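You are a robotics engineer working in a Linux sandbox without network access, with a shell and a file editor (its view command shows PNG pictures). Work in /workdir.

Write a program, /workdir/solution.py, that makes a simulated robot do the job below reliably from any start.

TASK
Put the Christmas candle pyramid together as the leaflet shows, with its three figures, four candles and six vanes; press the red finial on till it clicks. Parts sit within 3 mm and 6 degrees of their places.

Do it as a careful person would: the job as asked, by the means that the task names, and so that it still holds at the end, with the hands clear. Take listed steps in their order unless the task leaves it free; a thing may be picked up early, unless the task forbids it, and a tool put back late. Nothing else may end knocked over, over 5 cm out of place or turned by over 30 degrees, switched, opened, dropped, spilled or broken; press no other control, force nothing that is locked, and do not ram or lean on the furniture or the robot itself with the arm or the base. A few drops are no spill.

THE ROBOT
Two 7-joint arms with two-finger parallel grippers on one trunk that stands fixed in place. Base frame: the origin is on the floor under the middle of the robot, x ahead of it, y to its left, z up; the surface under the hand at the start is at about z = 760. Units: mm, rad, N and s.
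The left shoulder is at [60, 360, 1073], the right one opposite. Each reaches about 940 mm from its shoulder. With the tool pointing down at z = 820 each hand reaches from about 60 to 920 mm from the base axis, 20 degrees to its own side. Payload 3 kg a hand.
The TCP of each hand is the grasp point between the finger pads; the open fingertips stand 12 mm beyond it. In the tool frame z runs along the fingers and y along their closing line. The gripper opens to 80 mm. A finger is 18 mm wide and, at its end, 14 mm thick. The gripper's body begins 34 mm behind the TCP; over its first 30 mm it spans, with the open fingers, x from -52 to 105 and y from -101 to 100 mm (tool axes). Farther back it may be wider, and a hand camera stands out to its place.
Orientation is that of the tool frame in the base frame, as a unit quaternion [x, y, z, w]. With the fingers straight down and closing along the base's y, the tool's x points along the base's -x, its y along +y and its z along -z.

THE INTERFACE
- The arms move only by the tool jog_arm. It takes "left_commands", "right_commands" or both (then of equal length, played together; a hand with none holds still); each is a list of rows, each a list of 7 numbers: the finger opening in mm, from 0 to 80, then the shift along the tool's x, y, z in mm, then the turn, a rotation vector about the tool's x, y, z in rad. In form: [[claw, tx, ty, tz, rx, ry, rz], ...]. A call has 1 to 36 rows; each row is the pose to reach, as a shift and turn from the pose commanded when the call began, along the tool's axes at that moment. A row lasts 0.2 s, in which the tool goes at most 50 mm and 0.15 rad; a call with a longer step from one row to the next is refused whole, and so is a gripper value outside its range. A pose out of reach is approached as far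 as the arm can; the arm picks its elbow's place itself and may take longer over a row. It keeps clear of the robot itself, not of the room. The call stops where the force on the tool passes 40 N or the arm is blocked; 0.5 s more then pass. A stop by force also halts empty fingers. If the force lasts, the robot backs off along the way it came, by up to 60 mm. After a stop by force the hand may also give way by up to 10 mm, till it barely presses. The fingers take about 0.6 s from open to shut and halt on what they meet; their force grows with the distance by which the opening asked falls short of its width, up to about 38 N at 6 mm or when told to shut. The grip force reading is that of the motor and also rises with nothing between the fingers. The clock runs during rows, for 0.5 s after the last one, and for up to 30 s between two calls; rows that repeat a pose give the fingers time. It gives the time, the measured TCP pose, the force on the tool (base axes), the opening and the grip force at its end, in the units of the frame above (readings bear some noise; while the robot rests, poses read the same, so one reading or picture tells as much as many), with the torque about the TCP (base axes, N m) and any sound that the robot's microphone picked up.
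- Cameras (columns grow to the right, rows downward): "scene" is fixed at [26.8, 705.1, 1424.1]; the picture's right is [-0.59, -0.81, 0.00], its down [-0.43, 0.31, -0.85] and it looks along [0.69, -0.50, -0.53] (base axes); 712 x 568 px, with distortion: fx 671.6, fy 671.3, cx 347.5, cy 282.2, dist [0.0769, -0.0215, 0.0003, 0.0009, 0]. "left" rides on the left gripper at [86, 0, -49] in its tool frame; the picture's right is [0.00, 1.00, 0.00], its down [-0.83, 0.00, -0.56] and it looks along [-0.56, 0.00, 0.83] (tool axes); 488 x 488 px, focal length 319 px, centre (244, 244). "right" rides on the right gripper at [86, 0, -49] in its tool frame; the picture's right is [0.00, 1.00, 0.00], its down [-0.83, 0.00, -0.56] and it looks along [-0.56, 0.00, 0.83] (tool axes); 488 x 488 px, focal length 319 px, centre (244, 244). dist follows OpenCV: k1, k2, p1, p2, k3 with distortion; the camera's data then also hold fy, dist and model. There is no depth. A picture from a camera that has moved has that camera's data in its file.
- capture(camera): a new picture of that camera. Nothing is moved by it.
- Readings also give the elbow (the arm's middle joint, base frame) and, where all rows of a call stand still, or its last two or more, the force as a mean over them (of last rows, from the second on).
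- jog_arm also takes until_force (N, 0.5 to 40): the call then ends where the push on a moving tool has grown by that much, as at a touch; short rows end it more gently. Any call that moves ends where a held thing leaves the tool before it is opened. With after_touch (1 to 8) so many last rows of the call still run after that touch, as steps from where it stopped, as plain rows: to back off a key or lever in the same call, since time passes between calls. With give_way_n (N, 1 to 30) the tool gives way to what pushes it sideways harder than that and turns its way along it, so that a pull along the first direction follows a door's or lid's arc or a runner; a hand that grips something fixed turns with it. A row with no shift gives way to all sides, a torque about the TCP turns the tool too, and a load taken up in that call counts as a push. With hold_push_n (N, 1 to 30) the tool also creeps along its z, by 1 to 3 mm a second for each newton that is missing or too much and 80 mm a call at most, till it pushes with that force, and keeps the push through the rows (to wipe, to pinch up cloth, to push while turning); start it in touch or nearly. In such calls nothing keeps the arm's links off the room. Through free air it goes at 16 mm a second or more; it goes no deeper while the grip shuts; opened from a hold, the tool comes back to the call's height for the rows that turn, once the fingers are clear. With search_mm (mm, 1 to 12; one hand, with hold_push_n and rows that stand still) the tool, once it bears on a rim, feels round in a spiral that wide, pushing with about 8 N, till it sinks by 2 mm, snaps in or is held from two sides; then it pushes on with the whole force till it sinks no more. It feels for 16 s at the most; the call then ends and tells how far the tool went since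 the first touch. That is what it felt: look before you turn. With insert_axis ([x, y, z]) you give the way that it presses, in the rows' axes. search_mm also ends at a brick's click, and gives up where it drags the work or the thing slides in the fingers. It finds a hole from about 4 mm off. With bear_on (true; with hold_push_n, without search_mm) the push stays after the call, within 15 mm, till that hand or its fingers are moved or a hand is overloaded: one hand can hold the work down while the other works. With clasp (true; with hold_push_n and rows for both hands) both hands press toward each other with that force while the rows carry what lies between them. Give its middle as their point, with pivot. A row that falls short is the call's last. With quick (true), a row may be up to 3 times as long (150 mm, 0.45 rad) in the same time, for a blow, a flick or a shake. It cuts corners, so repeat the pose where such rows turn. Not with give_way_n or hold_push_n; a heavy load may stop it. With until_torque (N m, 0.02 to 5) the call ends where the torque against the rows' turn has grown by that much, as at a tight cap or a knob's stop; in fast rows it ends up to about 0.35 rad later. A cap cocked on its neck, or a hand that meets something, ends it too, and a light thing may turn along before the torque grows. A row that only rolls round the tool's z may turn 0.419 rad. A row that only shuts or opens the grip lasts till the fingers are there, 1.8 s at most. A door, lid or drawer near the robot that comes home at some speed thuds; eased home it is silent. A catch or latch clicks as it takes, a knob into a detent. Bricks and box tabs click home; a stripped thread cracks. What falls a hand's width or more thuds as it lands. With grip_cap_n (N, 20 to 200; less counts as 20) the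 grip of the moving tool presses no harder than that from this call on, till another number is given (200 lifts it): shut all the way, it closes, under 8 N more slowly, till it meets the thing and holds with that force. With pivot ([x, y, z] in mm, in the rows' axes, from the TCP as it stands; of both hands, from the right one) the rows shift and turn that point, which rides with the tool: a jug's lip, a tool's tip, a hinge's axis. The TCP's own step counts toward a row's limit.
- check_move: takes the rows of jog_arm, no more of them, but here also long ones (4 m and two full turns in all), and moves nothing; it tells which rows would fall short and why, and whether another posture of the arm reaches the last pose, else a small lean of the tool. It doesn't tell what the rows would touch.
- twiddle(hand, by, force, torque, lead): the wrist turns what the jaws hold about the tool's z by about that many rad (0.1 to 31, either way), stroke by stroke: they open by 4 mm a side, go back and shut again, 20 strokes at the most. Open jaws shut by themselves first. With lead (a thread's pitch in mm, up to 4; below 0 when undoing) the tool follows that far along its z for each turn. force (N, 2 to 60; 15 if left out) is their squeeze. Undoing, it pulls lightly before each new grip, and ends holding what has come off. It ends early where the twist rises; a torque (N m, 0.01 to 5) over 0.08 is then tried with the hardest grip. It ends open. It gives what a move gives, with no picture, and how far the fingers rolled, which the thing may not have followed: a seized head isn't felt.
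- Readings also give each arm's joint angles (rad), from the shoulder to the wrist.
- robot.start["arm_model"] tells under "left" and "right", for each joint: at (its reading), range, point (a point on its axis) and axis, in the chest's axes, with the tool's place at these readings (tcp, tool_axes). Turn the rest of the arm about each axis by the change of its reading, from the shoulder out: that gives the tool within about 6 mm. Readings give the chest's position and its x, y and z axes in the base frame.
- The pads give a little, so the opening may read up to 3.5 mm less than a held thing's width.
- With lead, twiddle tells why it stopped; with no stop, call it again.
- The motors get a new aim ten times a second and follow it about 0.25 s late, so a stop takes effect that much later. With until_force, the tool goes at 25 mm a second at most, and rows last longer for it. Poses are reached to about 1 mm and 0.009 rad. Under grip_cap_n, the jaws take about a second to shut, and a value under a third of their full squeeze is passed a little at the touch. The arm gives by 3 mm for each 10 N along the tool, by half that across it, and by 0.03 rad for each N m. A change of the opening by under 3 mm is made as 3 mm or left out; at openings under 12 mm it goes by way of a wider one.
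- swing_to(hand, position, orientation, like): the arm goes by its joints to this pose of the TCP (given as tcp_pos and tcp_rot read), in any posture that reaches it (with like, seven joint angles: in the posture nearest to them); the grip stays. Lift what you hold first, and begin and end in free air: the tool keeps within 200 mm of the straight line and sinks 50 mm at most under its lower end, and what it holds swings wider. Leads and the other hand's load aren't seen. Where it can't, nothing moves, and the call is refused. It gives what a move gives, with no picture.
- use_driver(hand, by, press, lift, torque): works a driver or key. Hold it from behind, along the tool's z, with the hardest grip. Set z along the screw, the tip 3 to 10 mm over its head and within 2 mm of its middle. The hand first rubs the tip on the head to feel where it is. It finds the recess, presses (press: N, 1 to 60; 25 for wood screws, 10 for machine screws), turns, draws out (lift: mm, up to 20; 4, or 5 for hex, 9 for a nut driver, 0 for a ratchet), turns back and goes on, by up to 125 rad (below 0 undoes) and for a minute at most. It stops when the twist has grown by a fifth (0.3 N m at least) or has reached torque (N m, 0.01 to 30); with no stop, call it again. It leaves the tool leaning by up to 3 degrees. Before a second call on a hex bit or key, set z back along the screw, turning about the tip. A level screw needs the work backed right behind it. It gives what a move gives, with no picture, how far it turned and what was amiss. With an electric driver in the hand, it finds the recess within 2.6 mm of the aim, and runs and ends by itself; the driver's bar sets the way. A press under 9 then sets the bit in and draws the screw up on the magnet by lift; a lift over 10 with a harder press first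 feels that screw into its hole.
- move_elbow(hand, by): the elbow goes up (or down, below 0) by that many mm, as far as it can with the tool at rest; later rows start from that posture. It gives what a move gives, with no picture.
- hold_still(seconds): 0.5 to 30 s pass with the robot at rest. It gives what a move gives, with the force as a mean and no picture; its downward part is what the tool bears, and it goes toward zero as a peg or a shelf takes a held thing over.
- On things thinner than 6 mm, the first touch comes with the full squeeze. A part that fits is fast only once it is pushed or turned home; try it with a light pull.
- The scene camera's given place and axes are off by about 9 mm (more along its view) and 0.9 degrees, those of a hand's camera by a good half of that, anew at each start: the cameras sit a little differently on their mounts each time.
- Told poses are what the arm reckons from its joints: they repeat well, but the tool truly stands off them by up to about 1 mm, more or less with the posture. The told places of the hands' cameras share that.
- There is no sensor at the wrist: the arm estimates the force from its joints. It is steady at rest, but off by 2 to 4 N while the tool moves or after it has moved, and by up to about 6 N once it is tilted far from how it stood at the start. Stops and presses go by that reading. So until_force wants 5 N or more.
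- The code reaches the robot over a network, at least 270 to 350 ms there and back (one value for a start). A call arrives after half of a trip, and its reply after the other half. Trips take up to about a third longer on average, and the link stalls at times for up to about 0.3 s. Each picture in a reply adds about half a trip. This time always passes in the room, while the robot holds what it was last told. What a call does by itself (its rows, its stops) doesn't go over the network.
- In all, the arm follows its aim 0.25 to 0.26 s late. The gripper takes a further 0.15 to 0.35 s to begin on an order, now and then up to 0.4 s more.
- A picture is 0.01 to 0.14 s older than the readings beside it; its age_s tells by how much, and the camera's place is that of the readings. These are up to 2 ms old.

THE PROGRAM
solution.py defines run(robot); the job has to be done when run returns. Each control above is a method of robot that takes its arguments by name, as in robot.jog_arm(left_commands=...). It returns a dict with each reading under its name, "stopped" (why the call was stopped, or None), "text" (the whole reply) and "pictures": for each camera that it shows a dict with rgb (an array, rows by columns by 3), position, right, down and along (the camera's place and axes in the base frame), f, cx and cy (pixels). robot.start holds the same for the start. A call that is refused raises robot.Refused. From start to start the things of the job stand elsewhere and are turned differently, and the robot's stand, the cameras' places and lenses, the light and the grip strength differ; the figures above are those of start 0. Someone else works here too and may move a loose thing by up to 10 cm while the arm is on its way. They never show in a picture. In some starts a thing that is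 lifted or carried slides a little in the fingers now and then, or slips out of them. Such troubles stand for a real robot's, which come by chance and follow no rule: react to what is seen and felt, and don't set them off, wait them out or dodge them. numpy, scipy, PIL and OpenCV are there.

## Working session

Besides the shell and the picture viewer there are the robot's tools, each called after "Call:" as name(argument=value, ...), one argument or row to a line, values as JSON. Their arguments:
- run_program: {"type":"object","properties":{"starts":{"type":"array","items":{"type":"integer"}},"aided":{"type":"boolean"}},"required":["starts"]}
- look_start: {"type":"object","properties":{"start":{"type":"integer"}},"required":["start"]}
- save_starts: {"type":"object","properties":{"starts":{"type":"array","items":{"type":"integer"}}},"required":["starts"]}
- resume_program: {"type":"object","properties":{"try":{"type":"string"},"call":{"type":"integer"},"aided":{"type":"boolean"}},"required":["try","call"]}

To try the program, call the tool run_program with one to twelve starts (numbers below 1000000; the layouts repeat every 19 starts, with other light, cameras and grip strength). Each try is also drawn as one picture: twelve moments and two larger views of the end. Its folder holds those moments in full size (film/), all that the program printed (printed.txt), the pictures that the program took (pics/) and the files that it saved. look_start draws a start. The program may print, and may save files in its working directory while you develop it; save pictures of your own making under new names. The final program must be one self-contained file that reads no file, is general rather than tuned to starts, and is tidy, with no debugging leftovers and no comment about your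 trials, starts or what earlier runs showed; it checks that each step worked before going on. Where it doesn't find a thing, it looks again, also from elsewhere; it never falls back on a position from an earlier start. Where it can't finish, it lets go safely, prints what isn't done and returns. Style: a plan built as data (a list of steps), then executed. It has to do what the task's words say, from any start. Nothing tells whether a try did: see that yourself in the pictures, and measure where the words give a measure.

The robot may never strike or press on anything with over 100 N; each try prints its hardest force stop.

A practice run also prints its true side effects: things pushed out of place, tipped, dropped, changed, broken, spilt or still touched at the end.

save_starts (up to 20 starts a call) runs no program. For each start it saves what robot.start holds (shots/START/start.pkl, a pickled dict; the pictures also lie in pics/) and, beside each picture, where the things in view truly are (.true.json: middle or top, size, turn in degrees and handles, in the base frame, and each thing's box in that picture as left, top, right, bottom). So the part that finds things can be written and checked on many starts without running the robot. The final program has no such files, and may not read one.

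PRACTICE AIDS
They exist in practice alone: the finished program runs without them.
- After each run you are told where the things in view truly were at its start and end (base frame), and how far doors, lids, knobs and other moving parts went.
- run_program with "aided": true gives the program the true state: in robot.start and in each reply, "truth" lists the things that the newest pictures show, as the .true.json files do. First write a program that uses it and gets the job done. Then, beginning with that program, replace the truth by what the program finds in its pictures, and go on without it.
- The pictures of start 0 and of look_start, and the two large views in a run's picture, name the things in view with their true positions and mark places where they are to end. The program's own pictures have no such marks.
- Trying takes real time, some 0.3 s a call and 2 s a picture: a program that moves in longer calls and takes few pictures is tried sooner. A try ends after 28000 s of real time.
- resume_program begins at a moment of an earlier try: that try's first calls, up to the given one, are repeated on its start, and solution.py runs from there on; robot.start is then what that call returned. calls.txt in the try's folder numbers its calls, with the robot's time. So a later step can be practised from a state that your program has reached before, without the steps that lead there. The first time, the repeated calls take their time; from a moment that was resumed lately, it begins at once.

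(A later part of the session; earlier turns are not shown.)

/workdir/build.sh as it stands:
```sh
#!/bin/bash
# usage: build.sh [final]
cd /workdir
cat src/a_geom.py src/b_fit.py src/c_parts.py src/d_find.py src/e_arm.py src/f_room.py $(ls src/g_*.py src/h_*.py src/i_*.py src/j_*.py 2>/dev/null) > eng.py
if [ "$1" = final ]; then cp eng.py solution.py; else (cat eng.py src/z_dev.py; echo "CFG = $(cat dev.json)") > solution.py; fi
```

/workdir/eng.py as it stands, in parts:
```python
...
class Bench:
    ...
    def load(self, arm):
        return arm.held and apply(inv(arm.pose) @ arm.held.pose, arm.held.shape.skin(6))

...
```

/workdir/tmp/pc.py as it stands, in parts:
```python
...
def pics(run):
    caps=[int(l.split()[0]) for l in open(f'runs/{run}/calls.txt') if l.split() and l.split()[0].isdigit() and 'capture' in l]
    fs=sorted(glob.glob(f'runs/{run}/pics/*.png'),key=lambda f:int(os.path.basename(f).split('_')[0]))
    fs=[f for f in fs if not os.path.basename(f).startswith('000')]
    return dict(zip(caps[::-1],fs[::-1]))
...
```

Call:
run_program(
  starts=[117,118,120,124,125,126,130,133,134,135],
  aided=false,
)

```text
start 117: the program ran to its end; ended at 1513 s after 804 calls; force stops 0; side effects: none; picture: runs/038_start117/film.png
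truly, at the start (base frame, mm): pyramid base middle [770.0, 20.0, 776.0], turned -90.0 degrees; pyramid turntable middle [700.0, 250.0, 785.0], turned -90.0 degrees; pyramid spindle middle [848.0, 413.0, 874.0], turned -90.0 degrees; little bear middle [593.0, 301.0, 776.0], turned -50.0 degrees; little spruce middle [738.0, 354.0, 803.0], turned -51.0 degrees; little spruce middle [805.0, 305.0, 803.0], turned -84.0 degrees; turned pillar middle [848.0, 457.0, 849.0], turned -90.0 degrees; turned pillar middle [848.0, 369.0, 849.0], turned -90.0 degrees; cross beam middle [647.0, -375.0, 776.0], turned 93.0 degrees; pyramid candle middle [848.0, 325.0, 807.0], turned -90.0 degrees; pyramid candle middle [848.0, 281.0, 807.0], turned -90.0 degrees; pyramid candle middle [848.0, 237.0, 807.0], turned -90.0 degrees; pyramid candle middle [848.0, 193.0, 807.0], turned -90.0 degrees; rotor hub middle [675.0, -175.0, 783.0], turned -90.0 degrees; rotor vane middle [587.0, -231.0, 772.0], turned -109.0 degrees; rotor vane middle [809.0, -209.0, 789.0], turned 0.0 degrees
truly, at the end (base frame, mm): pyramid base middle [770.0, 20.0, 776.0], turned -90.0 degrees; pyramid turntable middle [770.0, 20.0, 797.0], turned -92.0 degrees; pyramid spindle middle [770.0, 20.0, 870.0], turned -129.0 degrees; little bear middle [730.0, 21.0, 802.0], turned -92.0 degrees; little spruce middle [790.0, -14.0, 819.0], turned -168.0 degrees; little spruce middle [791.0, 54.0, 819.0], turned 174.0 degrees; turned pillar middle [770.0, 98.0, 843.0], turned -137.0 degrees; turned pillar middle [770.0, -58.0, 843.0], turned -145.0 degrees; cross beam middle [770.0, 20.0, 914.0], turned 90.0 degrees; pyramid candle middle [836.0, -46.0, 817.0], turned -142.0 degrees; pyramid candle middle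 [704.0, -46.0, 817.0], turned -77.0 degrees; pyramid candle middle [704.0, 86.0, 817.0], turned -98.0 degrees; pyramid candle middle [836.0, 86.0, 817.0], turned -125.0 degrees; rotor hub middle [771.0, 20.0, 951.0], turned -90.0 degrees; rotor vane middle [771.0, 87.0, 957.0], turned 90.0 degrees; rotor vane middle [829.0, -14.0, 957.0], turned -31.0 degrees
put a spindle on the base: the spindle lies otherwise than planned for
put a vane on the hub: the vane is not where it was
The pyramid is put together.

start 118: the program ran to its end; ended at 1628 s after 830 calls; force stops 0; side effects: none; picture: runs/038_start118/film.png
truly, at the start (base frame, mm): pyramid base middle [770.0, 20.0, 776.0], turned -90.0 degrees; pyramid turntable middle [707.0, 242.0, 785.0], turned -90.0 degrees; pyramid spindle middle [854.0, 405.0, 874.0], turned -90.0 degrees; little bear middle [587.0, 154.0, 776.0], turned 107.0 degrees; little spruce middle [666.0, 431.0, 803.0], turned -90.0 degrees; little spruce middle [792.0, 399.0, 803.0], turned -28.0 degrees; turned pillar middle [854.0, 449.0, 849.0], turned -90.0 degrees; turned pillar middle [854.0, 361.0, 849.0], turned -90.0 degrees; cross beam middle [638.0, -333.0, 776.0], turned -92.0 degrees; pyramid candle middle [854.0, 317.0, 807.0], turned -90.0 degrees; pyramid candle middle [854.0, 273.0, 807.0], turned -90.0 degrees; pyramid candle middle [855.0, 229.0, 807.0], turned -90.0 degrees; pyramid candle middle [855.0, 185.0, 807.0], turned -90.0 degrees; rotor hub middle [673.0, -169.0, 783.0], turned -92.0 degrees; rotor vane middle [598.0, -8.0, 772.0], turned 111.0 degrees; rotor vane middle [806.0, -207.0, 789.0], turned -2.0 degrees
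truly, at the end (base frame, mm): pyramid base middle [770.0, 20.0, 776.0], turned -90.0 degrees; pyramid turntable middle [770.0, 21.0, 797.0], turned -91.0 degrees; pyramid spindle middle [770.0, 20.0, 870.0], turned -146.0 degrees; little bear middle [730.0, 20.0, 802.0], turned -92.0 degrees; little spruce middle [791.0, -14.0, 819.0], turned 167.0 degrees; little spruce middle [791.0, 55.0, 819.0], turned -131.0 degrees; turned pillar middle [770.0, 98.0, 843.0], turned -123.0 degrees; turned pillar middle [770.0, -58.0, 843.0], turned -145.0 degrees; cross beam middle [770.0, 20.0, 914.0], turned 90.0 degrees; pyramid candle middle [836.0, -46.0, 817.0], turned -147.0 degrees; pyramid candle middle [704.0, -46.0, 817.0], turned -72.0 degrees; pyramid candle middle [704.0, 86.0, 817.0], turned -106.0 degrees; pyramid candle middle [836.0, 86.0, 817.0], turned -125.0 degrees; rotor hub middle [771.0, 20.0, 951.0], turned -156.0 degrees; rotor vane middle [778.0, 87.0, 957.0], turned 84.0 degrees; rotor vane middle [832.0, 47.0, 957.0], turned 24.0 degrees
put a vane on the hub: the vane is not where it was
put a finial on the spindle: the finial is not where it was
put a finial on the spindle: the finial could not be picked up as it seemed to lie
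put a finial on the spindle: the finial could not be picked up as it seemed to lie
put a finial on the spindle: the finial could not be picked up as it seemed to lie
put a finial on the spindle: the finial could not be picked up as it seemed to lie
put a finial on the spindle: the finial could not be picked up as it seemed to lie
put a finial on the spindle: the finial could not be picked up as it seemed to lie
put a finial on the spindle: the finial could not be picked up as it seemed to lie
put a finial on the spindle: the finial could not be picked up as it seemed to lie
Giving up: it could not put a finial on the spindle
Not done: put a finial on the spindle; look the pyramid over; put a spruce on the turntable; put a spruce on the turntable; put a bear on the turntable; put a candle on the base; put a candle on the base; put a candle on the base; put a candle on the base; put a vane on the hub; turn the hub as drawn; turn the turntable as drawn

start 120: the program ran to its end; ended at 2036 s after 1024 calls; force stops 0; side effects: none; picture: runs/038_start120/film.png
truly, at the start (base frame, mm): pyramid base middle [770.0, 20.0, 776.0], turned -90.0 degrees; pyramid turntable middle [700.0, 250.0, 785.0], turned -90.0 degrees; pyramid spindle middle [848.0, 413.0, 874.0], turned -90.0 degrees; little bear middle [749.0, 348.0, 786.0], turned 102.0 degrees; little spruce middle [568.0, 233.0, 793.0], turned -107.0 degrees; little spruce middle [553.0, 334.0, 771.0], turned -121.0 degrees; turned pillar middle [848.0, 457.0, 849.0], turned -90.0 degrees; turned pillar middle [848.0, 369.0, 849.0], turned -90.0 degrees; cross beam middle [610.0, -355.0, 776.0], turned -73.0 degrees; pyramid candle middle [848.0, 325.0, 807.0], turned -90.0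 degrees; pyramid candle middle [848.0, 281.0, 807.0], turned -90.0 degrees; pyramid candle middle [848.0, 237.0, 807.0], turned -90.0 degrees; pyramid candle middle [848.0, 193.0, 807.0], turned -90.0 degrees; rotor hub middle [606.0, -157.0, 783.0], turned -176.0 degrees; rotor vane middle [797.0, -157.0, 789.0], turned 1.0 degrees; rotor vane middle [798.0, -208.0, 789.0], turned 1.0 degrees
truly, at the end (base frame, mm): pyramid base middle [770.0, 20.0, 776.0], turned -90.0 degrees; pyramid turntable middle [771.0, 21.0, 797.0], turned -90.0 degrees; pyramid spindle middle [774.0, 21.0, 870.0], turned -121.0 degrees; little bear middle [731.0, 19.0, 802.0], turned -91.0 degrees; little spruce middle [792.0, -14.0, 819.0], turned -167.0 degrees; little spruce middle [791.0, 55.0, 819.0], turned 91.0 degrees; turned pillar middle [772.0, 98.0, 843.0], turned -129.0 degrees; turned pillar middle [772.0, -58.0, 843.0], turned -142.0 degrees; cross beam middle [774.0, 21.0, 914.0], turned 90.0 degrees; pyramid candle middle [836.0, -46.0, 817.0], turned -160.0 degrees; pyramid candle middle [704.0, -46.0, 817.0], turned -74.0 degrees; pyramid candle middle [704.0, 86.0, 817.0], turned -103.0 degrees; pyramid candle middle [836.0, 86.0, 817.0], turned -124.0 degrees; rotor hub middle [776.0, 21.0, 951.0], turned 143.0 degrees; rotor vane middle [784.0, 88.0, 957.0], turned 84.0 degrees; rotor vane middle [715.0, -5.0, 960.0], turned -157.0 degrees
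put a spruce on the turntable: the fingers stopped 5 mm short and 43 mm wide at the spruce
put a spruce on the turntable: the spruce is not where it was
put a finial on the spindle: the finial is not where it was
put a finial on the spindle: a finial was not found
put a finial on the spindle: a finial was not found
Giving up: it could not put a finial on the spindle
Not done: put a finial on the spindle; look the pyramid over; put a spruce on the turntable; put a spruce on the turntable; put a bear on the turntable; put a candle on the base; put a candle on the base; put a candle on the base; put a candle on the base; put a vane on the hub; turn the hub as drawn; turn the turntable as drawn

start 124: the program ran to its end; ended at 1479 s after 831 calls; force stops 1, the hardest at 40 N; side effects: none; picture: runs/038_start124/film.png
truly, at the start (base frame, mm): pyramid base middle [770.0, 20.0, 776.0], turned -90.0 degrees; pyramid turntable middle [700.0, 250.0, 785.0], turned -90.0 degrees; pyramid spindle middle [848.0, 413.0, 874.0], turned -90.0 degrees; little bear middle [707.0, 343.0, 786.0], turned 164.0 degrees; little spruce middle [717.0, 410.0, 803.0], turned -134.0 degrees; little spruce middle [793.0, 327.0, 803.0], turned -105.0 degrees; turned pillar middle [848.0, 457.0, 849.0], turned -90.0 degrees; turned pillar middle [848.0, 369.0, 849.0], turned -90.0 degrees; cross beam middle [650.0, -364.0, 776.0], turned -91.0 degrees; pyramid candle middle [848.0, 325.0, 807.0], turned -90.0 degrees; pyramid candle middle [848.0, 281.0, 807.0], turned -90.0 degrees; pyramid candle middle [848.0, 237.0, 807.0], turned -90.0 degrees; pyramid candle middle [848.0, 193.0, 807.0], turned -90.0 degrees; rotor hub middle [683.0, -199.0, 783.0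], turned -91.0 degrees; rotor vane middle [817.0, -184.0, 789.0], turned -1.0 degrees; rotor vane middle [577.0, -204.0, 772.0], turned 95.0 degrees
truly, at the end (base frame, mm): pyramid base middle [770.0, 20.0, 776.0], turned -90.0 degrees; pyramid turntable middle [771.0, 19.0, 797.0], turned -92.0 degrees; pyramid spindle middle [770.0, 20.0, 870.0], turned -146.0 degrees; little bear middle [731.0, 20.0, 802.0], turned -94.0 degrees; little spruce middle [790.0, -16.0, 819.0], turned 107.0 degrees; little spruce middle [792.0, 53.0, 819.0], turned 164.0 degrees; turned pillar middle [770.0, 98.0, 843.0], turned -136.0 degrees; turned pillar middle [770.0, -58.0, 843.0], turned -140.0 degrees; cross beam middle [770.0, 20.0, 914.0], turned 90.0 degrees; pyramid candle middle [704.0, -46.0, 817.0], turned -81.0 degrees; pyramid candle middle [704.0, 86.0, 817.0], turned -103.0 degrees; pyramid candle middle [836.0, 86.0, 817.0], turned -129.0 degrees; rotor hub middle [770.0, 20.0, 951.0], turned -149.0 degrees; rotor vane middle [828.0, 54.0, 957.0], turned 31.0 degrees; rotor vane middle [713.0, -14.0, 957.0], turned -149.0 degrees; rotor vane middle [770.0, 87.0, 957.0], turned 91.0 degrees
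put a vane on the hub: the vane lies otherwise than planned for
The pyramid is put together.

start 125: the program ran to its end; ended at 1426 s after 818 calls; force stops 0; side effects: none; picture: runs/038_start125/film.png
truly, at the start (base frame, mm): pyramid base middle [770.0, 20.0, 776.0], turned -90.0 degrees; pyramid turntable middle [700.0, 250.0, 785.0], turned -90.0 degrees; pyramid spindle middle [848.0, 413.0, 874.0], turned -90.0 degrees; little bear middle [716.0, 373.0, 786.0], turned 30.0 degrees; little spruce middle [790.0, 424.0, 803.0], turned 74.0 degrees; little spruce middle [601.0, 150.0, 793.0], turned 79.0 degrees; turned pillar middle [848.0, 457.0, 849.0], turned -90.0 degrees; turned pillar middle [848.0, 369.0, 849.0], turned -90.0 degrees; cross beam middle [655.0, -434.0, 776.0], turned -121.0 degrees; pyramid candle middle [848.0, 325.0, 807.0], turned -90.0 degrees; pyramid candle middle [848.0, 281.0, 807.0], turned -90.0 degrees; pyramid candle middle [848.0, 237.0, 807.0], turned -90.0 degrees; pyramid candle middle [848.0, 193.0, 807.0], turned -90.0 degrees; rotor hub middle [680.0, -274.0, 783.0], turned 77.0 degrees; rotor vane middle [587.0, -64.0, 772.0], turned -129.0 degrees; rotor vane middle [826.0, -160.0, 783.0], turned -55.0 degrees
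truly, at the end (base frame, mm): pyramid base middle [770.0, 20.0, 776.0], turned -90.0 degrees; pyramid turntable middle [770.0, 20.0, 797.0], turned -89.0 degrees; pyramid spindle middle [770.0, 20.0, 870.0], turned -124.0 degrees; little bear middle [730.0, 19.0, 802.0], turned -92.0 degrees; little spruce middle [790.0, 56.0, 819.0], turned -54.0 degrees; little spruce middle [791.0, -13.0, 819.0], turned 27.0 degrees; turned pillar middle [770.0, 98.0, 843.0], turned -129.0 degrees; turned pillar middle [770.0, -58.0, 843.0], turned -141.0 degrees; cross beam middle [770.0, 20.0, 914.0], turned -90.0 degrees; pyramid candle middle [704.0, -46.0, 817.0], turned -83.0 degrees; pyramid candle middle [704.0, 86.0, 817.0], turned -107.0 degrees; pyramid candle middle [836.0, 86.0, 817.0], turned -122.0 degrees; rotor hub middle [771.0, 20.0, 951.0], turned 28.0 degrees; rotor vane middle [773.0, 87.0, 958.0], turned 88.0 degrees; rotor vane middle [828.0, -15.0, 957.0], turned -31.0 degrees; rotor vane middle [769.0, -47.0, 957.0], turned -92.0 degrees
The pyramid is put together.

start 126: the program ran to its end; ended at 1432 s after 826 calls; force stops 0; side effects: none; picture: runs/038_start126/film.png
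truly, at the start (base frame, mm): pyramid base middle [770.0, 70.0, 776.0], turned -90.0 degrees; pyramid turntable middle [700.0, 300.0, 785.0], turned -90.0 degrees; pyramid spindle middle [848.0, 463.0, 874.0], turned -90.0 degrees; little bear middle [695.0, 395.0, 786.0], turned 41.0 degrees; little spruce middle [801.0, 412.0, 803.0], turned -128.0 degrees; little spruce middle [793.0, 357.0, 803.0], turned -10.0 degrees; turned pillar middle [848.0, 507.0, 849.0], turned -90.0 degrees; turned pillar middle [848.0, 419.0, 849.0], turned -90.0 degrees; cross beam middle [645.0, -325.0, 776.0], turned -87.0 degrees; pyramid candle middle [848.0, 375.0, 807.0], turned -90.0 degrees; pyramid candle middle [848.0, 331.0, 807.0], turned -90.0 degrees; pyramid candle middle [848.0, 287.0, 807.0], turned -90.0 degrees; pyramid candle middle [848.0, 243.0, 807.0], turned -90.0 degrees; rotor hub middle [608.0, -149.0, 783.0], turned -156.0 degrees; rotor vane middle [606.0, 14.0, 772.0], turned -56.0 degrees; rotor vane middle [801.0, -185.0, 789.0], turned 3.0 degrees
truly, at the end (base frame, mm): pyramid base middle [770.0, 70.0, 776.0], turned -90.0 degrees; pyramid turntable middle [770.0, 70.0, 797.0], turned -92.0 degrees; pyramid spindle middle [770.0, 70.0, 870.0], turned -133.0 degrees; little bear middle [730.0, 69.0, 802.0], turned -95.0 degrees; little spruce middle [790.0, 35.0, 819.0], turned 56.0 degrees; little spruce middle [791.0, 103.0, 819.0], turned -112.0 degrees; turned pillar middle [770.0, 148.0, 843.0], turned -133.0 degrees; turned pillar middle [770.0, -8.0, 843.0], turned -129.0 degrees; cross beam middle [770.0, 70.0, 914.0], turned -90.0 degrees; pyramid candle middle [836.0, 4.0, 817.0], turned -158.0 degrees; pyramid candle middle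 [704.0, 4.0, 817.0], turned -76.0 degrees; pyramid candle middle [704.0, 136.0, 817.0], turned -103.0 degrees; pyramid candle middle [836.0, 136.0, 817.0], turned -133.0 degrees; rotor hub middle [770.0, 69.0, 951.0], turned -150.0 degrees; rotor vane middle [770.0, 2.0, 957.0], turned -90.0 degrees; rotor vane middle [712.0, 36.0, 957.0], turned -150.0 degrees
put a finial on the spindle: the finial is not where it was
The pyramid is put together.

start 130: the program ran to its end; ended at 1509 s after 816 calls; force stops 1, the hardest at 40 N; side effects: none; picture: runs/038_start130/film.png
truly, at the start (base frame, mm): pyramid base middle [770.0, 20.0, 776.0], turned -90.0 degrees; pyramid turntable middle [700.0, 250.0, 785.0], turned -90.0 degrees; pyramid spindle middle [848.0, 413.0, 874.0], turned -90.0 degrees; little bear middle [586.0, 338.0, 776.0], turned 63.0 degrees; little spruce middle [713.0, 347.0, 803.0], turned 148.0 degrees; little spruce middle [809.0, 427.0, 803.0], turned -176.0 degrees; turned pillar middle [848.0, 457.0, 849.0], turned -90.0 degrees; turned pillar middle [848.0, 369.0, 849.0], turned -90.0 degrees; cross beam middle [649.0, -346.0, 776.0], turned -87.0 degrees; pyramid candle middle [848.0, 325.0, 807.0], turned -90.0 degrees; pyramid candle middle [848.0, 281.0, 807.0], turned -90.0 degrees; pyramid candle middle [848.0, 237.0, 807.0], turned -90.0 degrees; pyramid candle middle [848.0, 193.0, 807.0], turned -90.0 degrees; rotor hub middle [648.0, -176.0, 783.0], turned 32.0 degrees; rotor vane middle [802.0, -154.0, 789.0], turned 3.0 degrees; rotor vane middle [805.0, -205.0, 789.0], turned 3.0 degrees
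truly, at the end (base frame, mm): pyramid base middle [770.0, 20.0, 776.0], turned -90.0 degrees; pyramid turntable middle [771.0, 20.0, 797.0], turned -90.0 degrees; pyramid spindle middle [770.0, 20.0, 870.0], turned -130.0 degrees; little bear middle [731.0, 19.0, 802.0], turned -93.0 degrees; little spruce middle [791.0, -14.0, 819.0], turned 34.0 degrees; little spruce middle [791.0, 55.0, 819.0], turned 104.0 degrees; turned pillar middle [770.0, 98.0, 843.0], turned -131.0 degrees; turned pillar middle [770.0, -58.0, 843.0], turned -138.0 degrees; cross beam middle [770.0, 20.0, 914.0], turned 90.0 degrees; pyramid candle middle [704.0, -46.0, 817.0], turned -83.0 degrees; pyramid candle middle [704.0, 86.0, 817.0], turned -102.0 degrees; pyramid candle middle [836.0, 86.0, 817.0], turned -126.0 degrees; rotor hub middle [770.0, 20.0, 951.0], turned -29.0 degrees; rotor vane middle [769.0, 87.0, 957.0], turned 91.0 degrees; rotor vane middle [828.0, 54.0, 957.0], turned 31.0 degrees; rotor vane middle [713.0, -14.0, 957.0], turned -149.0 degrees
put a hub on the spindle: the hub is not where it was
put a finial on the spindle: the finial lies otherwise than planned for
The pyramid is put together.

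start 133: the program ran to its end; ended at 1372 s after 799 calls; force stops 0; side effects: none; picture: runs/038_start133/film.png
truly, at the start (base frame, mm): pyramid base middle [770.0, 120.0, 776.0], turned -90.0 degrees; pyramid turntable middle [700.0, 350.0, 785.0], turned -90.0 degrees; pyramid spindle middle [848.0, 513.0, 874.0], turned -90.0 degrees; little bear middle [791.0, 492.0, 786.0], turned -11.0 degrees; little spruce middle [571.0, 406.0, 793.0], turned -41.0 degrees; little spruce middle [711.0, 443.0, 803.0], turned -23.0 degrees; turned pillar middle [848.0, 557.0, 849.0], turned -90.0 degrees; turned pillar middle [848.0, 469.0, 849.0], turned -90.0 degrees; cross beam middle [636.0, -262.0, 776.0], turned 107.0 degrees; pyramid candle middle [848.0, 425.0, 807.0], turned -90.0 degrees; pyramid candle middle [848.0, 381.0, 807.0], turned -90.0 degrees; pyramid candle middle [848.0, 337.0, 807.0], turned -90.0 degrees; pyramid candle middle [848.0, 293.0, 807.0], turned -90.0 degrees; rotor hub middle [630.0, -90.0, 783.0], turned -82.0 degrees; rotor vane middle [814.0, -53.0, 789.0], turned -2.0 degrees; rotor vane middle [813.0, -104.0, 789.0], turned -2.0 degrees
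truly, at the end (base frame, mm): pyramid base middle [770.0, 120.0, 776.0], turned -90.0 degrees; pyramid turntable middle [771.0, 120.0, 797.0], turned -89.0 degrees; pyramid spindle middle [770.0, 120.0, 870.0], turned -143.0 degrees; little spruce middle [792.0, 86.0, 819.0], turned -31.0 degrees; little spruce middle [790.0, 154.0, 819.0], turned 152.0 degrees; turned pillar middle [770.0, 198.0, 843.0], turned -151.0 degrees; cross beam middle [770.0, 120.0, 914.0], turned 90.0 degrees; pyramid candle middle [836.0, 54.0, 817.0], turned -144.0 degrees; pyramid candle middle [704.0, 186.0, 817.0], turned -103.0 degrees; pyramid candle middle [836.0, 186.0, 817.0], turned -124.0 degrees; rotor hub middle [771.0, 120.0, 951.0], turned 32.0 degrees; rotor vane middle [768.0, 188.0, 957.0], turned 92.0 degrees; rotor vane middle [830.0, 89.0, 957.0], turned -28.0 degrees; rotor vane middle [828.0, 156.0, 957.0], turned 32.0 degrees; rotor vane middle [714.0, 85.0, 958.0], turned -149.0 degrees; rotor vane middle [773.0, 53.0, 957.0], turned -88.0 degrees
The pyramid is put together.

start 134: the program ran to its end; ended at 1411 s after 817 calls; force stops 0; side effects: none; picture: runs/038_start134/film.png
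truly, at the start (base frame, mm): pyramid base middle [770.0, -30.0, 776.0], turned -90.0 degrees; pyramid turntable middle [700.0, 200.0, 785.0], turned -90.0 degrees; pyramid spindle middle [848.0, 363.0, 874.0], turned -90.0 degrees; little bear middle [799.0, 390.0, 786.0], turned -15.0 degrees; little spruce middle [796.0, 271.0, 803.0], turned -102.0 degrees; little spruce middle [691.0, 295.0, 803.0], turned -2.0 degrees; turned pillar middle [848.0, 407.0, 849.0], turned -90.0 degrees; turned pillar middle [848.0, 319.0, 849.0], turned -90.0 degrees; cross beam middle [631.0, -423.0, 776.0], turned 90.0 degrees; pyramid candle middle [848.0, 275.0, 807.0], turned -90.0 degrees; pyramid candle middle [848.0, 231.0, 807.0], turned -90.0 degrees; pyramid candle middle [848.0, 187.0, 807.0], turned -90.0 degrees; pyramid candle middle [848.0, 143.0, 807.0], turned -90.0 degrees; rotor hub middle [673.0, -236.0, 783.0], turned -88.0 degrees; rotor vane middle [807.0, -213.0, 789.0], turned 2.0 degrees; rotor vane middle [809.0, -264.0, 789.0], turned 2.0 degrees
truly, at the end (base frame, mm): pyramid base middle [770.0, -30.0, 776.0], turned -90.0 degrees; pyramid turntable middle [770.0, -31.0, 797.0], turned -89.0 degrees; pyramid spindle middle [770.0, -30.0, 870.0], turned -123.0 degrees; little bear middle [729.0, -33.0, 802.0], turned -91.0 degrees; little spruce middle [789.0, 4.0, 819.0], turned 90.0 degrees; little spruce middle [791.0, -64.0, 819.0], turned -97.0 degrees; turned pillar middle [770.0, -108.0, 843.0], turned -140.0 degrees; turned pillar middle [770.0, 48.0, 843.0], turned -117.0 degrees; cross beam middle [770.0, -30.0, 914.0], turned 90.0 degrees; pyramid candle middle [836.0, -96.0, 817.0], turned -150.0 degrees; pyramid candle middle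 [704.0, -96.0, 817.0], turned -80.0 degrees; pyramid candle middle [704.0, 36.0, 817.0], turned -102.0 degrees; pyramid candle middle [836.0, 36.0, 817.0], turned -123.0 degrees; rotor hub middle [770.0, -30.0, 951.0], turned -148.0 degrees; rotor vane middle [768.0, 37.0, 958.0], turned 92.0 degrees; rotor vane middle [829.0, -62.0, 957.0], turned -28.0 degrees
The pyramid is put together.

start 135: the program ran to its end; ended at 1482 s after 830 calls; force stops 0; side effects: none; picture: runs/038_start135/film.png
truly, at the start (base frame, mm): pyramid base middle [770.0, 120.0, 776.0], turned -90.0 degrees; pyramid turntable middle [700.0, 350.0, 785.0], turned -90.0 degrees; pyramid spindle middle [848.0, 513.0, 874.0], turned -90.0 degrees; little bear middle [600.0, 351.0, 776.0], turned 56.0 degrees; little spruce middle [660.0, 540.0, 803.0], turned -90.0 degrees; little spruce middle [758.0, 533.0, 803.0], turned 12.0 degrees; turned pillar middle [848.0, 557.0, 849.0], turned -90.0 degrees; turned pillar middle [848.0, 469.0, 849.0], turned -90.0 degrees; cross beam middle [645.0, -240.0, 776.0], turned -90.0 degrees; pyramid candle middle [848.0, 425.0, 807.0], turned -90.0 degrees; pyramid candle middle [848.0, 381.0, 807.0], turned -90.0 degrees; pyramid candle middle [848.0, 337.0, 807.0], turned -90.0 degrees; pyramid candle middle [848.0, 293.0, 807.0], turned -90.0 degrees; rotor hub middle [675.0, -75.0, 783.0], turned -90.0 degrees; rotor vane middle [844.0, -48.0, 779.0], turned 39.0 degrees; rotor vane middle [585.0, 58.0, 772.0], turned 86.0 degrees
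truly, at the end (base frame, mm): pyramid base middle [770.0, 120.0, 776.0], turned -90.0 degrees; pyramid turntable middle [770.0, 120.0, 797.0], turned -90.0 degrees; pyramid spindle middle [770.0, 120.0, 870.0], turned -129.0 degrees; little bear middle [730.0, 118.0, 802.0], turned -88.0 degrees; little spruce middle [790.0, 85.0, 819.0], turned -49.0 degrees; little spruce middle [790.0, 154.0, 819.0], turned -104.0 degrees; turned pillar middle [770.0, 198.0, 843.0], turned -154.0 degrees; turned pillar middle [770.0, 42.0, 843.0], turned -142.0 degrees; cross beam middle [770.0, 120.0, 914.0], turned -90.0 degrees; pyramid candle middle [836.0, 54.0, 817.0], turned -163.0 degrees; pyramid candle middle [704.0, 54.0, 817.0], turned -80.0 degrees; pyramid candle middle [704.0, 186.0, 817.0], turned -109.0 degrees; pyramid candle middle [836.0, 186.0, 817.0], turned -133.0 degrees; rotor hub middle [770.0, 120.0, 951.0], turned -89.0 degrees; rotor vane middle [711.0, 152.0, 957.0], turned 151.0 degrees; rotor vane middle [772.0, 52.0, 957.0], turned -89.0 degrees
The pyramid is put together.
```

```bash
cd /workdir; ls runs/038_start118 runs/038_start118/film | head -40; sed -n '700,840p' runs/038_start118/calls.txt | cut -c1-170; cat tmp/pc.py
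```

```text
runs/038_start118:
calls.txt
film
film.png
pics
printed.txt
solution.py

runs/038_start118/film:
00_0s.png
01_41s.png
02_98s.png
03_175s.png
04_245s.png
05_387s.png
06_535s.png
07_823s.png
08_966s.png
09_1128s.png
10_1403s.png
11_1628s.png
700 1252.0 s jog_arm
701 1252.4 s capture
702 1252.9 s capture
703 1256.2 s jog_arm
704 1256.5 s capture
705 1257.0 s capture
706 1267.6 s jog_arm
707 1270.2 s swing_to
708 1272.5 s swing_to
709 1272.8 s capture
710 1275.4 s jog_arm
711 1275.7 s capture
712 1277.8 s jog_arm
713 1279.3 s jog_arm
714 1281.7 s jog_arm
715 1282.0 s capture
716 1284.7 s swing_to
717 1286.0 s swing_to
718 1287.5 s swing_to
719 1288.8 s swing_to
720 1290.2 s swing_to
721 1291.5 s swing_to
722 1294.1 s swing_to
723 1297.0 s swing_to
724 1297.3 s capture
725 1297.8 s capture
726 1300.2 s jog_arm
727 1300.5 s capture
728 1302.8 s jog_arm
729 1304.4 s jog_arm
730 1307.5 s jog_arm
731 1307.8 s capture
732 1309.7 s swing_to
733 1311.3 s swing_to
734 1313.0 s swing_to
735 1314.6 s swing_to
736 1316.2 s swing_to
737 1317.8 s swing_to
738 1321.9 s swing_to
739 1325.1 s swing_to
740 1326.4 s swing_to
741 1326.8 s capture
742 1327.3 s capture
743 1330.9 s jog_arm
744 1331.3 s capture
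745 1331.8 s capture
746 1333.8 s jog_arm
747 1334.2 s capture
748 1334.7 s capture
749 1336.8 s jog_arm
750 1337.1 s capture
751 1337.6 s capture
752 1341.1 s jog_arm
753 1341.5 s capture
754 1342.0 s capture
755 1345.2 s jog_arm
756 1345.6 s capture
757 1346.1 s capture
758 1351.2 s swing_to
759 1354.5 s swing_to
760 1355.8 s swing_to
761 1356.1 s capture
762 1359.0 s swing_to
763 1359.3 s capture
764 1364.2 s swing_to
765 1364.5 s capture
766 1368.1 s swing_to
767 1371.6 s swing_to
768 1375.8 s swing_to
769 1376.2 s capture
770 1382.2 s swing_to
771 1382.5 s capture
772 1387.1 s swing_to
773 1387.5 s capture
774 1403.3 s swing_to
775 1406.2 s swing_to
776 1406.5 s capture
777 1411.3 s swing_to
778 1411.7 s capture
779 1415.2 s swing_to
780 1415.5 s capture
781 1430.7 s swing_to
782 1433.6 s swing_to
783 1434.0 s capture
784 1438.8 s swing_to
785 1439.2 s capture
786 1442.7 s swing_to
787 1443.0 s capture
788 1458.0 s swing_to
789 1460.9 s swing_to
790 1461.2 s capture
791 1466.1 s swing_to
792 1466.5 s capture
793 1470.0 s swing_to
794 1470.4 s capture
795 1487.8 s swing_to
796 1490.8 s swing_to
797 1491.1 s capture
798 1496.0 s swing_to
799 1496.3 s capture
800 1499.9 s swing_to
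801 1500.2 s capture
802 1516.8 s swing_to
803 1519.7 s swing_to
804 1520.0 s capture
805 1524.8 s swing_to
806 1525.1 s capture
807 1528.7 s swing_to
808 1529.1 s capture
809 1544.3 s swing_to
810 1547.2 s swing_to
811 1547.5 s capture
812 1552.3 s swing_to
813 1552.7 s capture
814 1556.2 s swing_to
815 1556.6 s capture
816 1572.7 s swing_to
817 1575.6 s swing_to
818 1575.9 s capture
819 1580.8 s swing_to
820 1581.1 s capture
821 1584.7 s swing_to
822 1585.0 s capture
823 1601.3 s swing_to
824 1604.2 s swing_to
825 1604.5 s capture
826 1609.3 s swing_to
827 1609.7 s capture
828 1613.3 s swing_to
829 1613.6 s capture
830 1627.9 s swing_to
"""python tmp/pc.py RUN:call ... : the picture taken at each call -> tmp/a.png"""
import sys,json,glob,os,cv2,numpy as np
def pics(run):
    caps=[int(l.split()[0]) for l in open(f'runs/{run}/calls.txt') if l.split() and l.split()[0].isdigit() and 'capture' in l]
    fs=sorted(glob.glob(f'runs/{run}/pics/*.png'),key=lambda f:int(os.path.basename(f).split('_')[0]))
    fs=[f for f in fs if not os.path.basename(f).startswith('000')]
    return dict(zip(caps[::-1],fs[::-1]))
if __name__=='__main__':
    T=[]
    for a in sys.argv[1:]:
        run,c=a.split(':'); P=pics(run); c=min(P,key=lambda k:abs(k-int(c)))
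        im=cv2.imread(P[c]); im=(255*(im/255.)**.8).astype('u1'); cv2.putText(im,'%s %d'%(run[-2:],c),(4,18),0,.6,(0,255,255),2); T.append(im)
    cols=4; T+=[T[0]*0]*(-len(T)%cols); cv2.imwrite('tmp/a.png',np.vstack([np.hstack(T[i:i+cols]) for i in range(0,len(T),cols)]))
```

View /workdir/runs/038_start118/film.png

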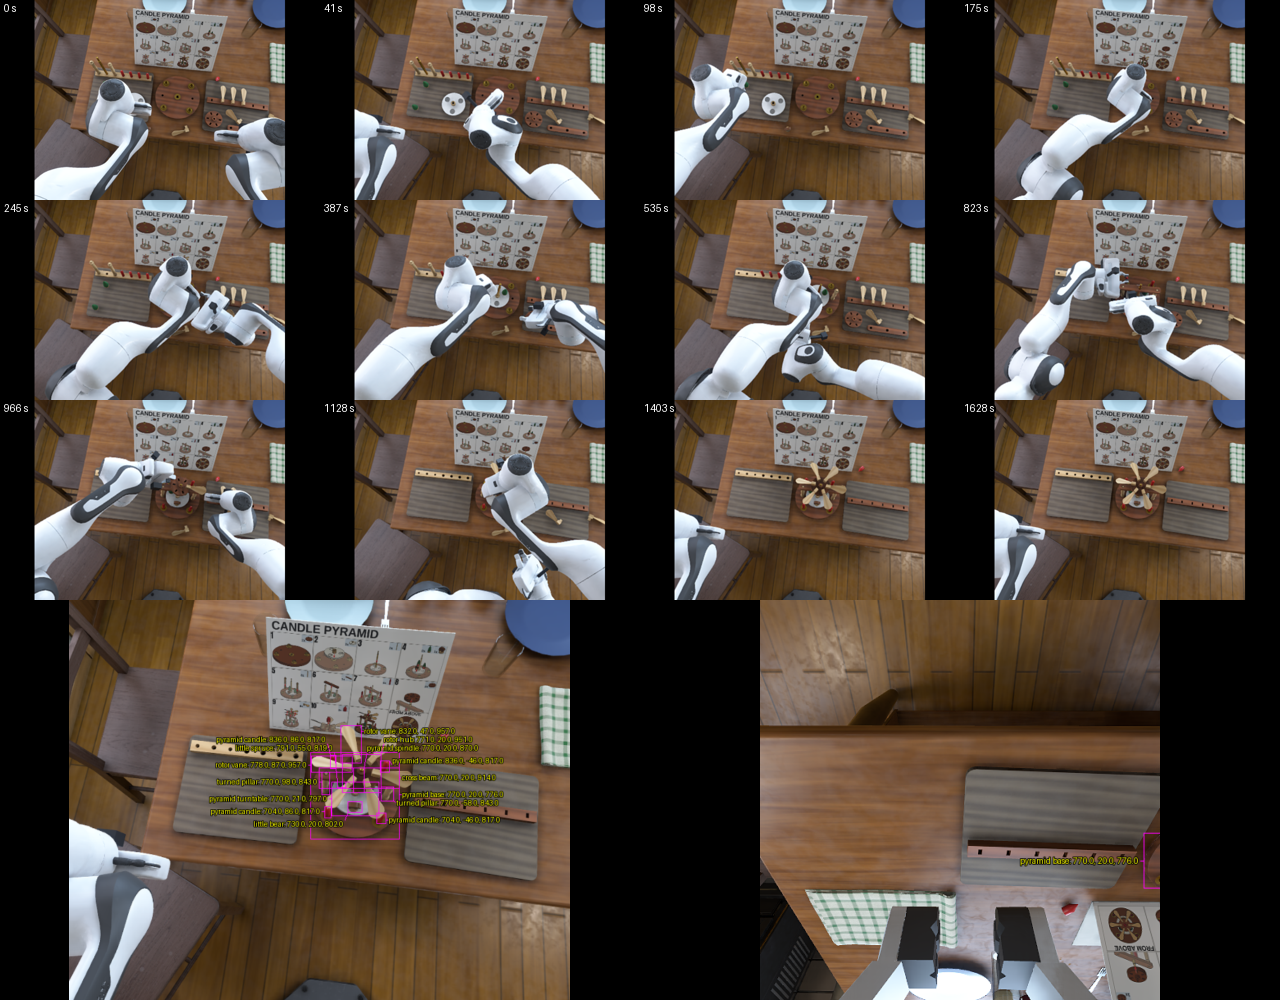

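View /workdir/runs/038_start120/film.png

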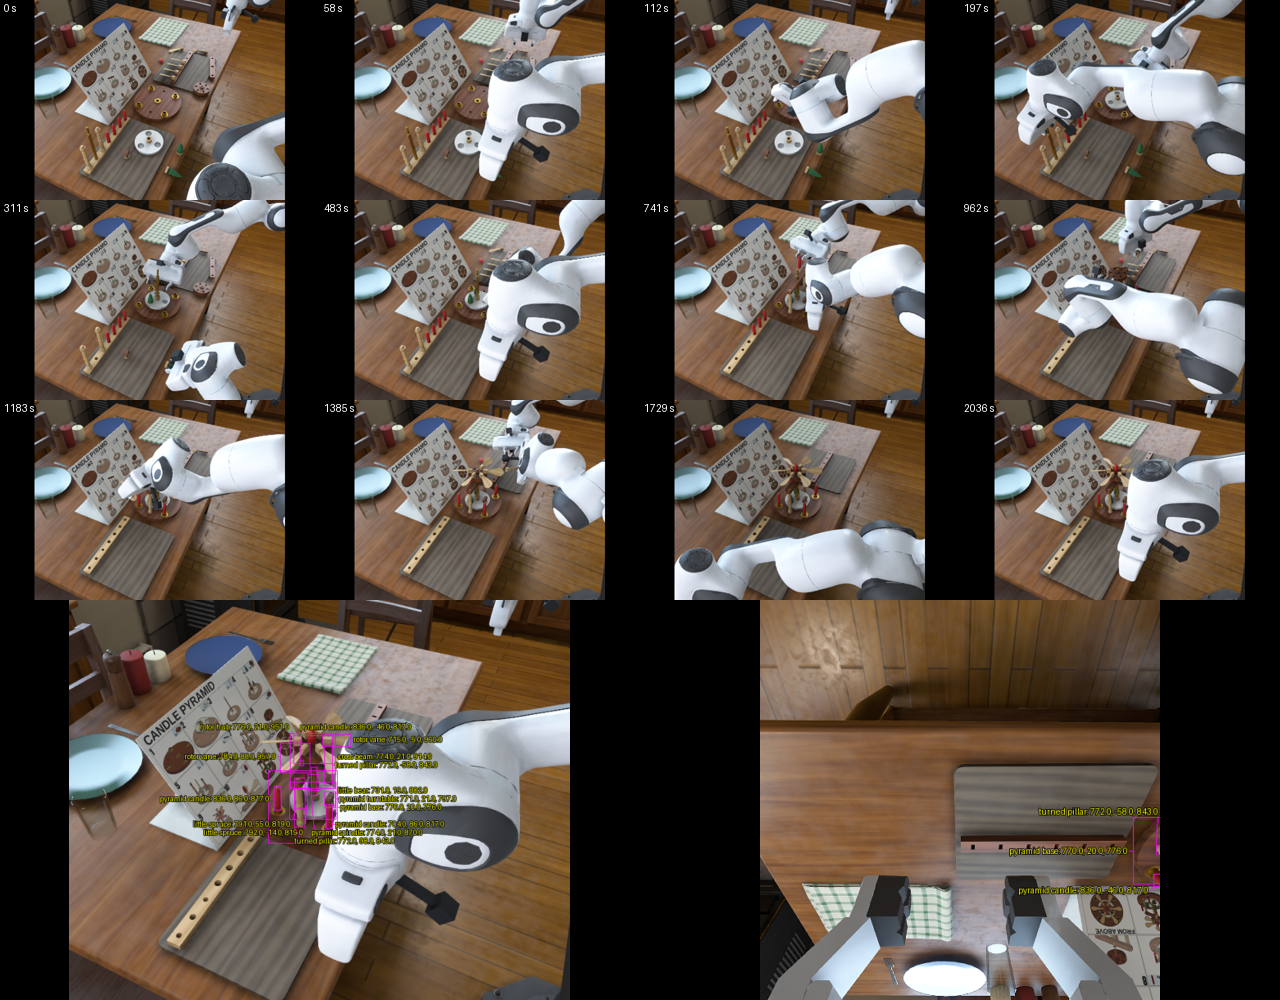

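```bash
cd /workdir; ./build.sh; sed -n '770,850p' runs/038_start120/calls.txt | awk '{printf "%s:%s:%s ", $1,$2,$4}'; echo; ./py tmp/pc.py 038_start118:761 038_start118:763 038_start118:765 038_start118:769 038_start118:771 038_start118:773 038_start118:776 038_start118:780; cp tmp/a.png tmp/b.png
```

```text
770:1369.1:swing_to 771:1370.5:swing_to 772:1371.9:swing_to 773:1373.3:swing_to 774:1374.8:swing_to 775:1376.2:swing_to 776:1377.8:swing_to 777:1379.2:swing_to 778:1380.7:swing_to 779:1382.1:swing_to 780:1385.5:swing_to 781:1385.8:capture 782:1386.4:capture 783:1389.6:jog_arm 784:1390.0:capture 785:1392.2:jog_arm 786:1393.7:jog_arm 787:1397.0:jog_arm 788:1397.4:capture 789:1400.4:swing_to 790:1402.5:swing_to 791:1404.8:swing_to 792:1406.2:swing_to 793:1407.6:swing_to 794:1409.0:swing_to 795:1410.5:swing_to 796:1411.9:swing_to 797:1416.2:swing_to 798:1416.5:capture 799:1417.0:capture 800:1420.8:jog_arm 801:1421.2:capture 802:1421.8:capture 803:1424.0:jog_arm 804:1424.3:capture 805:1424.9:capture 806:1427.1:jog_arm 807:1427.4:capture 808:1428.0:capture 809:1430.2:jog_arm 810:1430.7:capture 811:1431.2:capture 812:1434.8:jog_arm 813:1435.2:capture 814:1435.8:capture 815:1438.9:jog_arm 816:1439.3:capture 817:1439.8:capture 818:1442.2:swing_to 819:1445.5:swing_to 820:1446.0:capture 821:1448.7:jog_arm 822:1449.1:capture 823:1451.2:jog_arm 824:1452.7:jog_arm 825:1455.8:jog_arm 826:1456.1:capture 827:1463.6:swing_to 828:1465.6:swing_to 829:1465.9:capture 830:1468.7:jog_arm 831:1471.1:jog_arm 832:1474.0:jog_arm 833:1474.4:capture 834:1478.7:swing_to 835:1482.5:swing_to 836:1487.2:swing_to 837:1487.5:capture 838:1490.1:jog_arm 839:1490.5:capture 840:1492.7:jog_arm 841:1494.4:jog_arm 842:1496.1:jog_arm 843:1496.5:capture 844:1498.8:swing_to 845:1500.7:swing_to 846:1502.7:swing_to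 847:1504.5:swing_to 848:1506.0:swing_to 849:1507.4:swing_to 850:1509.1:swing_to 
```

View /workdir/tmp/b.png

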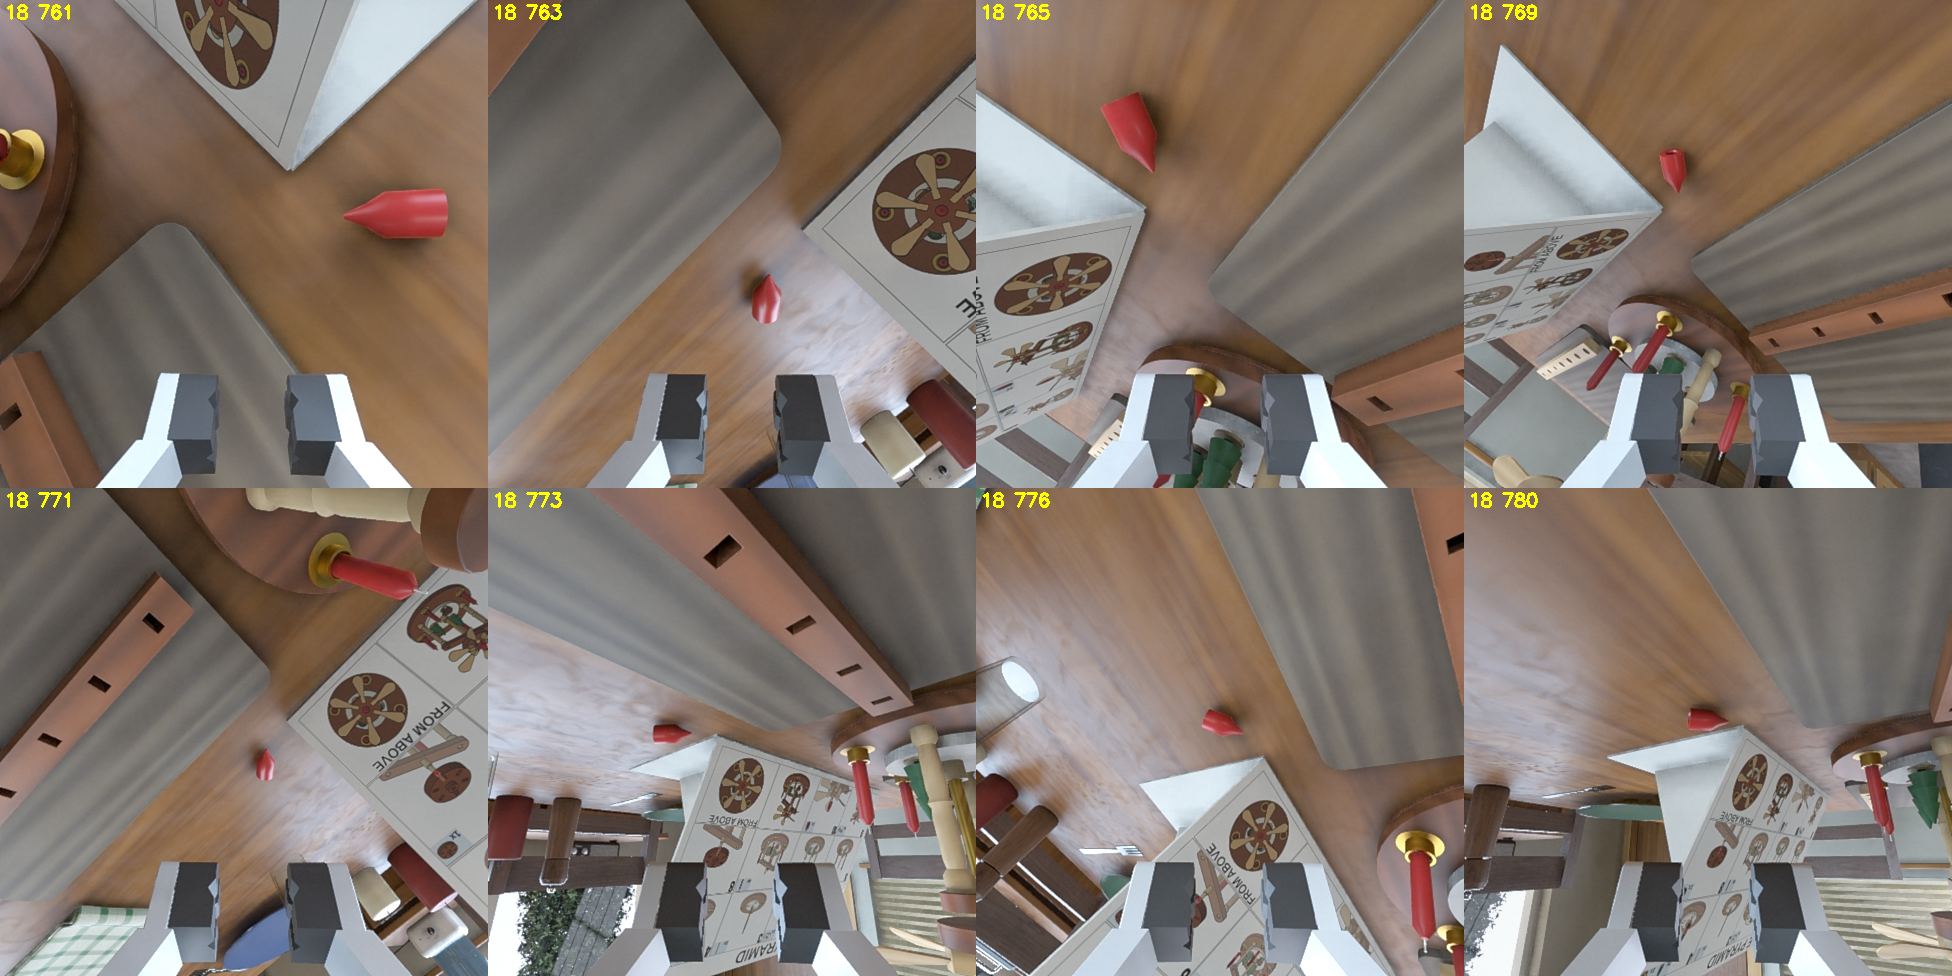

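```bash
cd /workdir; sed -n '850,900p' runs/038_start120/calls.txt | awk '{printf "%s:%s:%s ", $1,$2,$4}'; echo; ./py tmp/pc.py $(awk '$1>=829 && $1<=890 && $4=="capture"{print "038_start120:"$1}' runs/038_start120/calls.txt | head -24); python -c "
import cv2; im=cv2.imread('tmp/a.png'); cv2.imwrite('tmp/a.png',cv2.resize(im,None,fx=.8,fy=.8,interpolation=cv2.INTER_AREA))"
cat > tmp/t.py <<'EOF'
import sys,json,cv2,numpy as np
sys.path.insert(0,'tmp')
from pc import pics
P=pics('038_start118')
def ray(c,px):
    d=json.load(open(P[c][:-3]+'json')); v=np.array(d['along'])+np.array(d['right'])*(px[0]-d['cx'])/d['f']+np.array(d['down'])*(px[1]-d['cy'])/d['f']
    o=np.array(d['position']); return o+v*(769.5-o[2])/v[2]
print('tip',ray(761,(345,216)),ray(765,(1153-976,171)),'butt',ray(761,(447,213)),ray(765,(1122-976,100)))
print('leaflet corner',ray(761,(290,168)),ray(765,(1145-976,210)))
EOF
./py tmp/t.py
```

```text
850:1509.1:swing_to 851:1510.8:swing_to 852:1513.9:swing_to 853:1514.3:capture 854:1514.9:capture 855:1518.2:jog_arm 856:1518.6:capture 857:1519.1:capture 858:1521.2:jog_arm 859:1521.6:capture 860:1522.1:capture 861:1525.5:jog_arm 862:1525.8:capture 863:1526.4:capture 864:1529.2:jog_arm 865:1531.0:jog_arm 866:1532.7:jog_arm 867:1535.6:jog_arm 868:1536.0:capture 869:1536.6:capture 870:1541.5:swing_to 871:1541.9:capture 872:1544.8:swing_to 873:1547.2:swing_to 874:1547.6:capture 875:1551.8:swing_to 876:1554.7:swing_to 877:1557.8:swing_to 878:1558.1:capture 879:1560.3:swing_to 880:1562.5:swing_to 881:1564.8:swing_to 882:1565.2:capture 883:1567.6:swing_to 884:1569.6:swing_to 885:1570.0:capture 886:1581.5:swing_to 887:1585.2:swing_to 888:1585.5:capture 889:1588.8:swing_to 890:1589.1:capture 891:1592.2:swing_to 892:1592.6:capture 893:1596.0:swing_to 894:1596.3:capture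 895:1599.3:swing_to 896:1599.7:capture 897:1603.6:swing_to 898:1604.0:capture 899:1607.3:swing_to 900:1612.9:swing_to 
tip [ 943.44404999 -189.76286856  769.5       ] [ 939.38032338 -185.61640293  769.5       ] butt [ 974.16281547 -217.6928748   769.5       ] [ 966.46604042 -211.56566955  769.5       ]
leaflet corner [ 941.50482832 -154.33032371  769.5       ] [ 935.78987209 -156.61957975  769.5       ]
```

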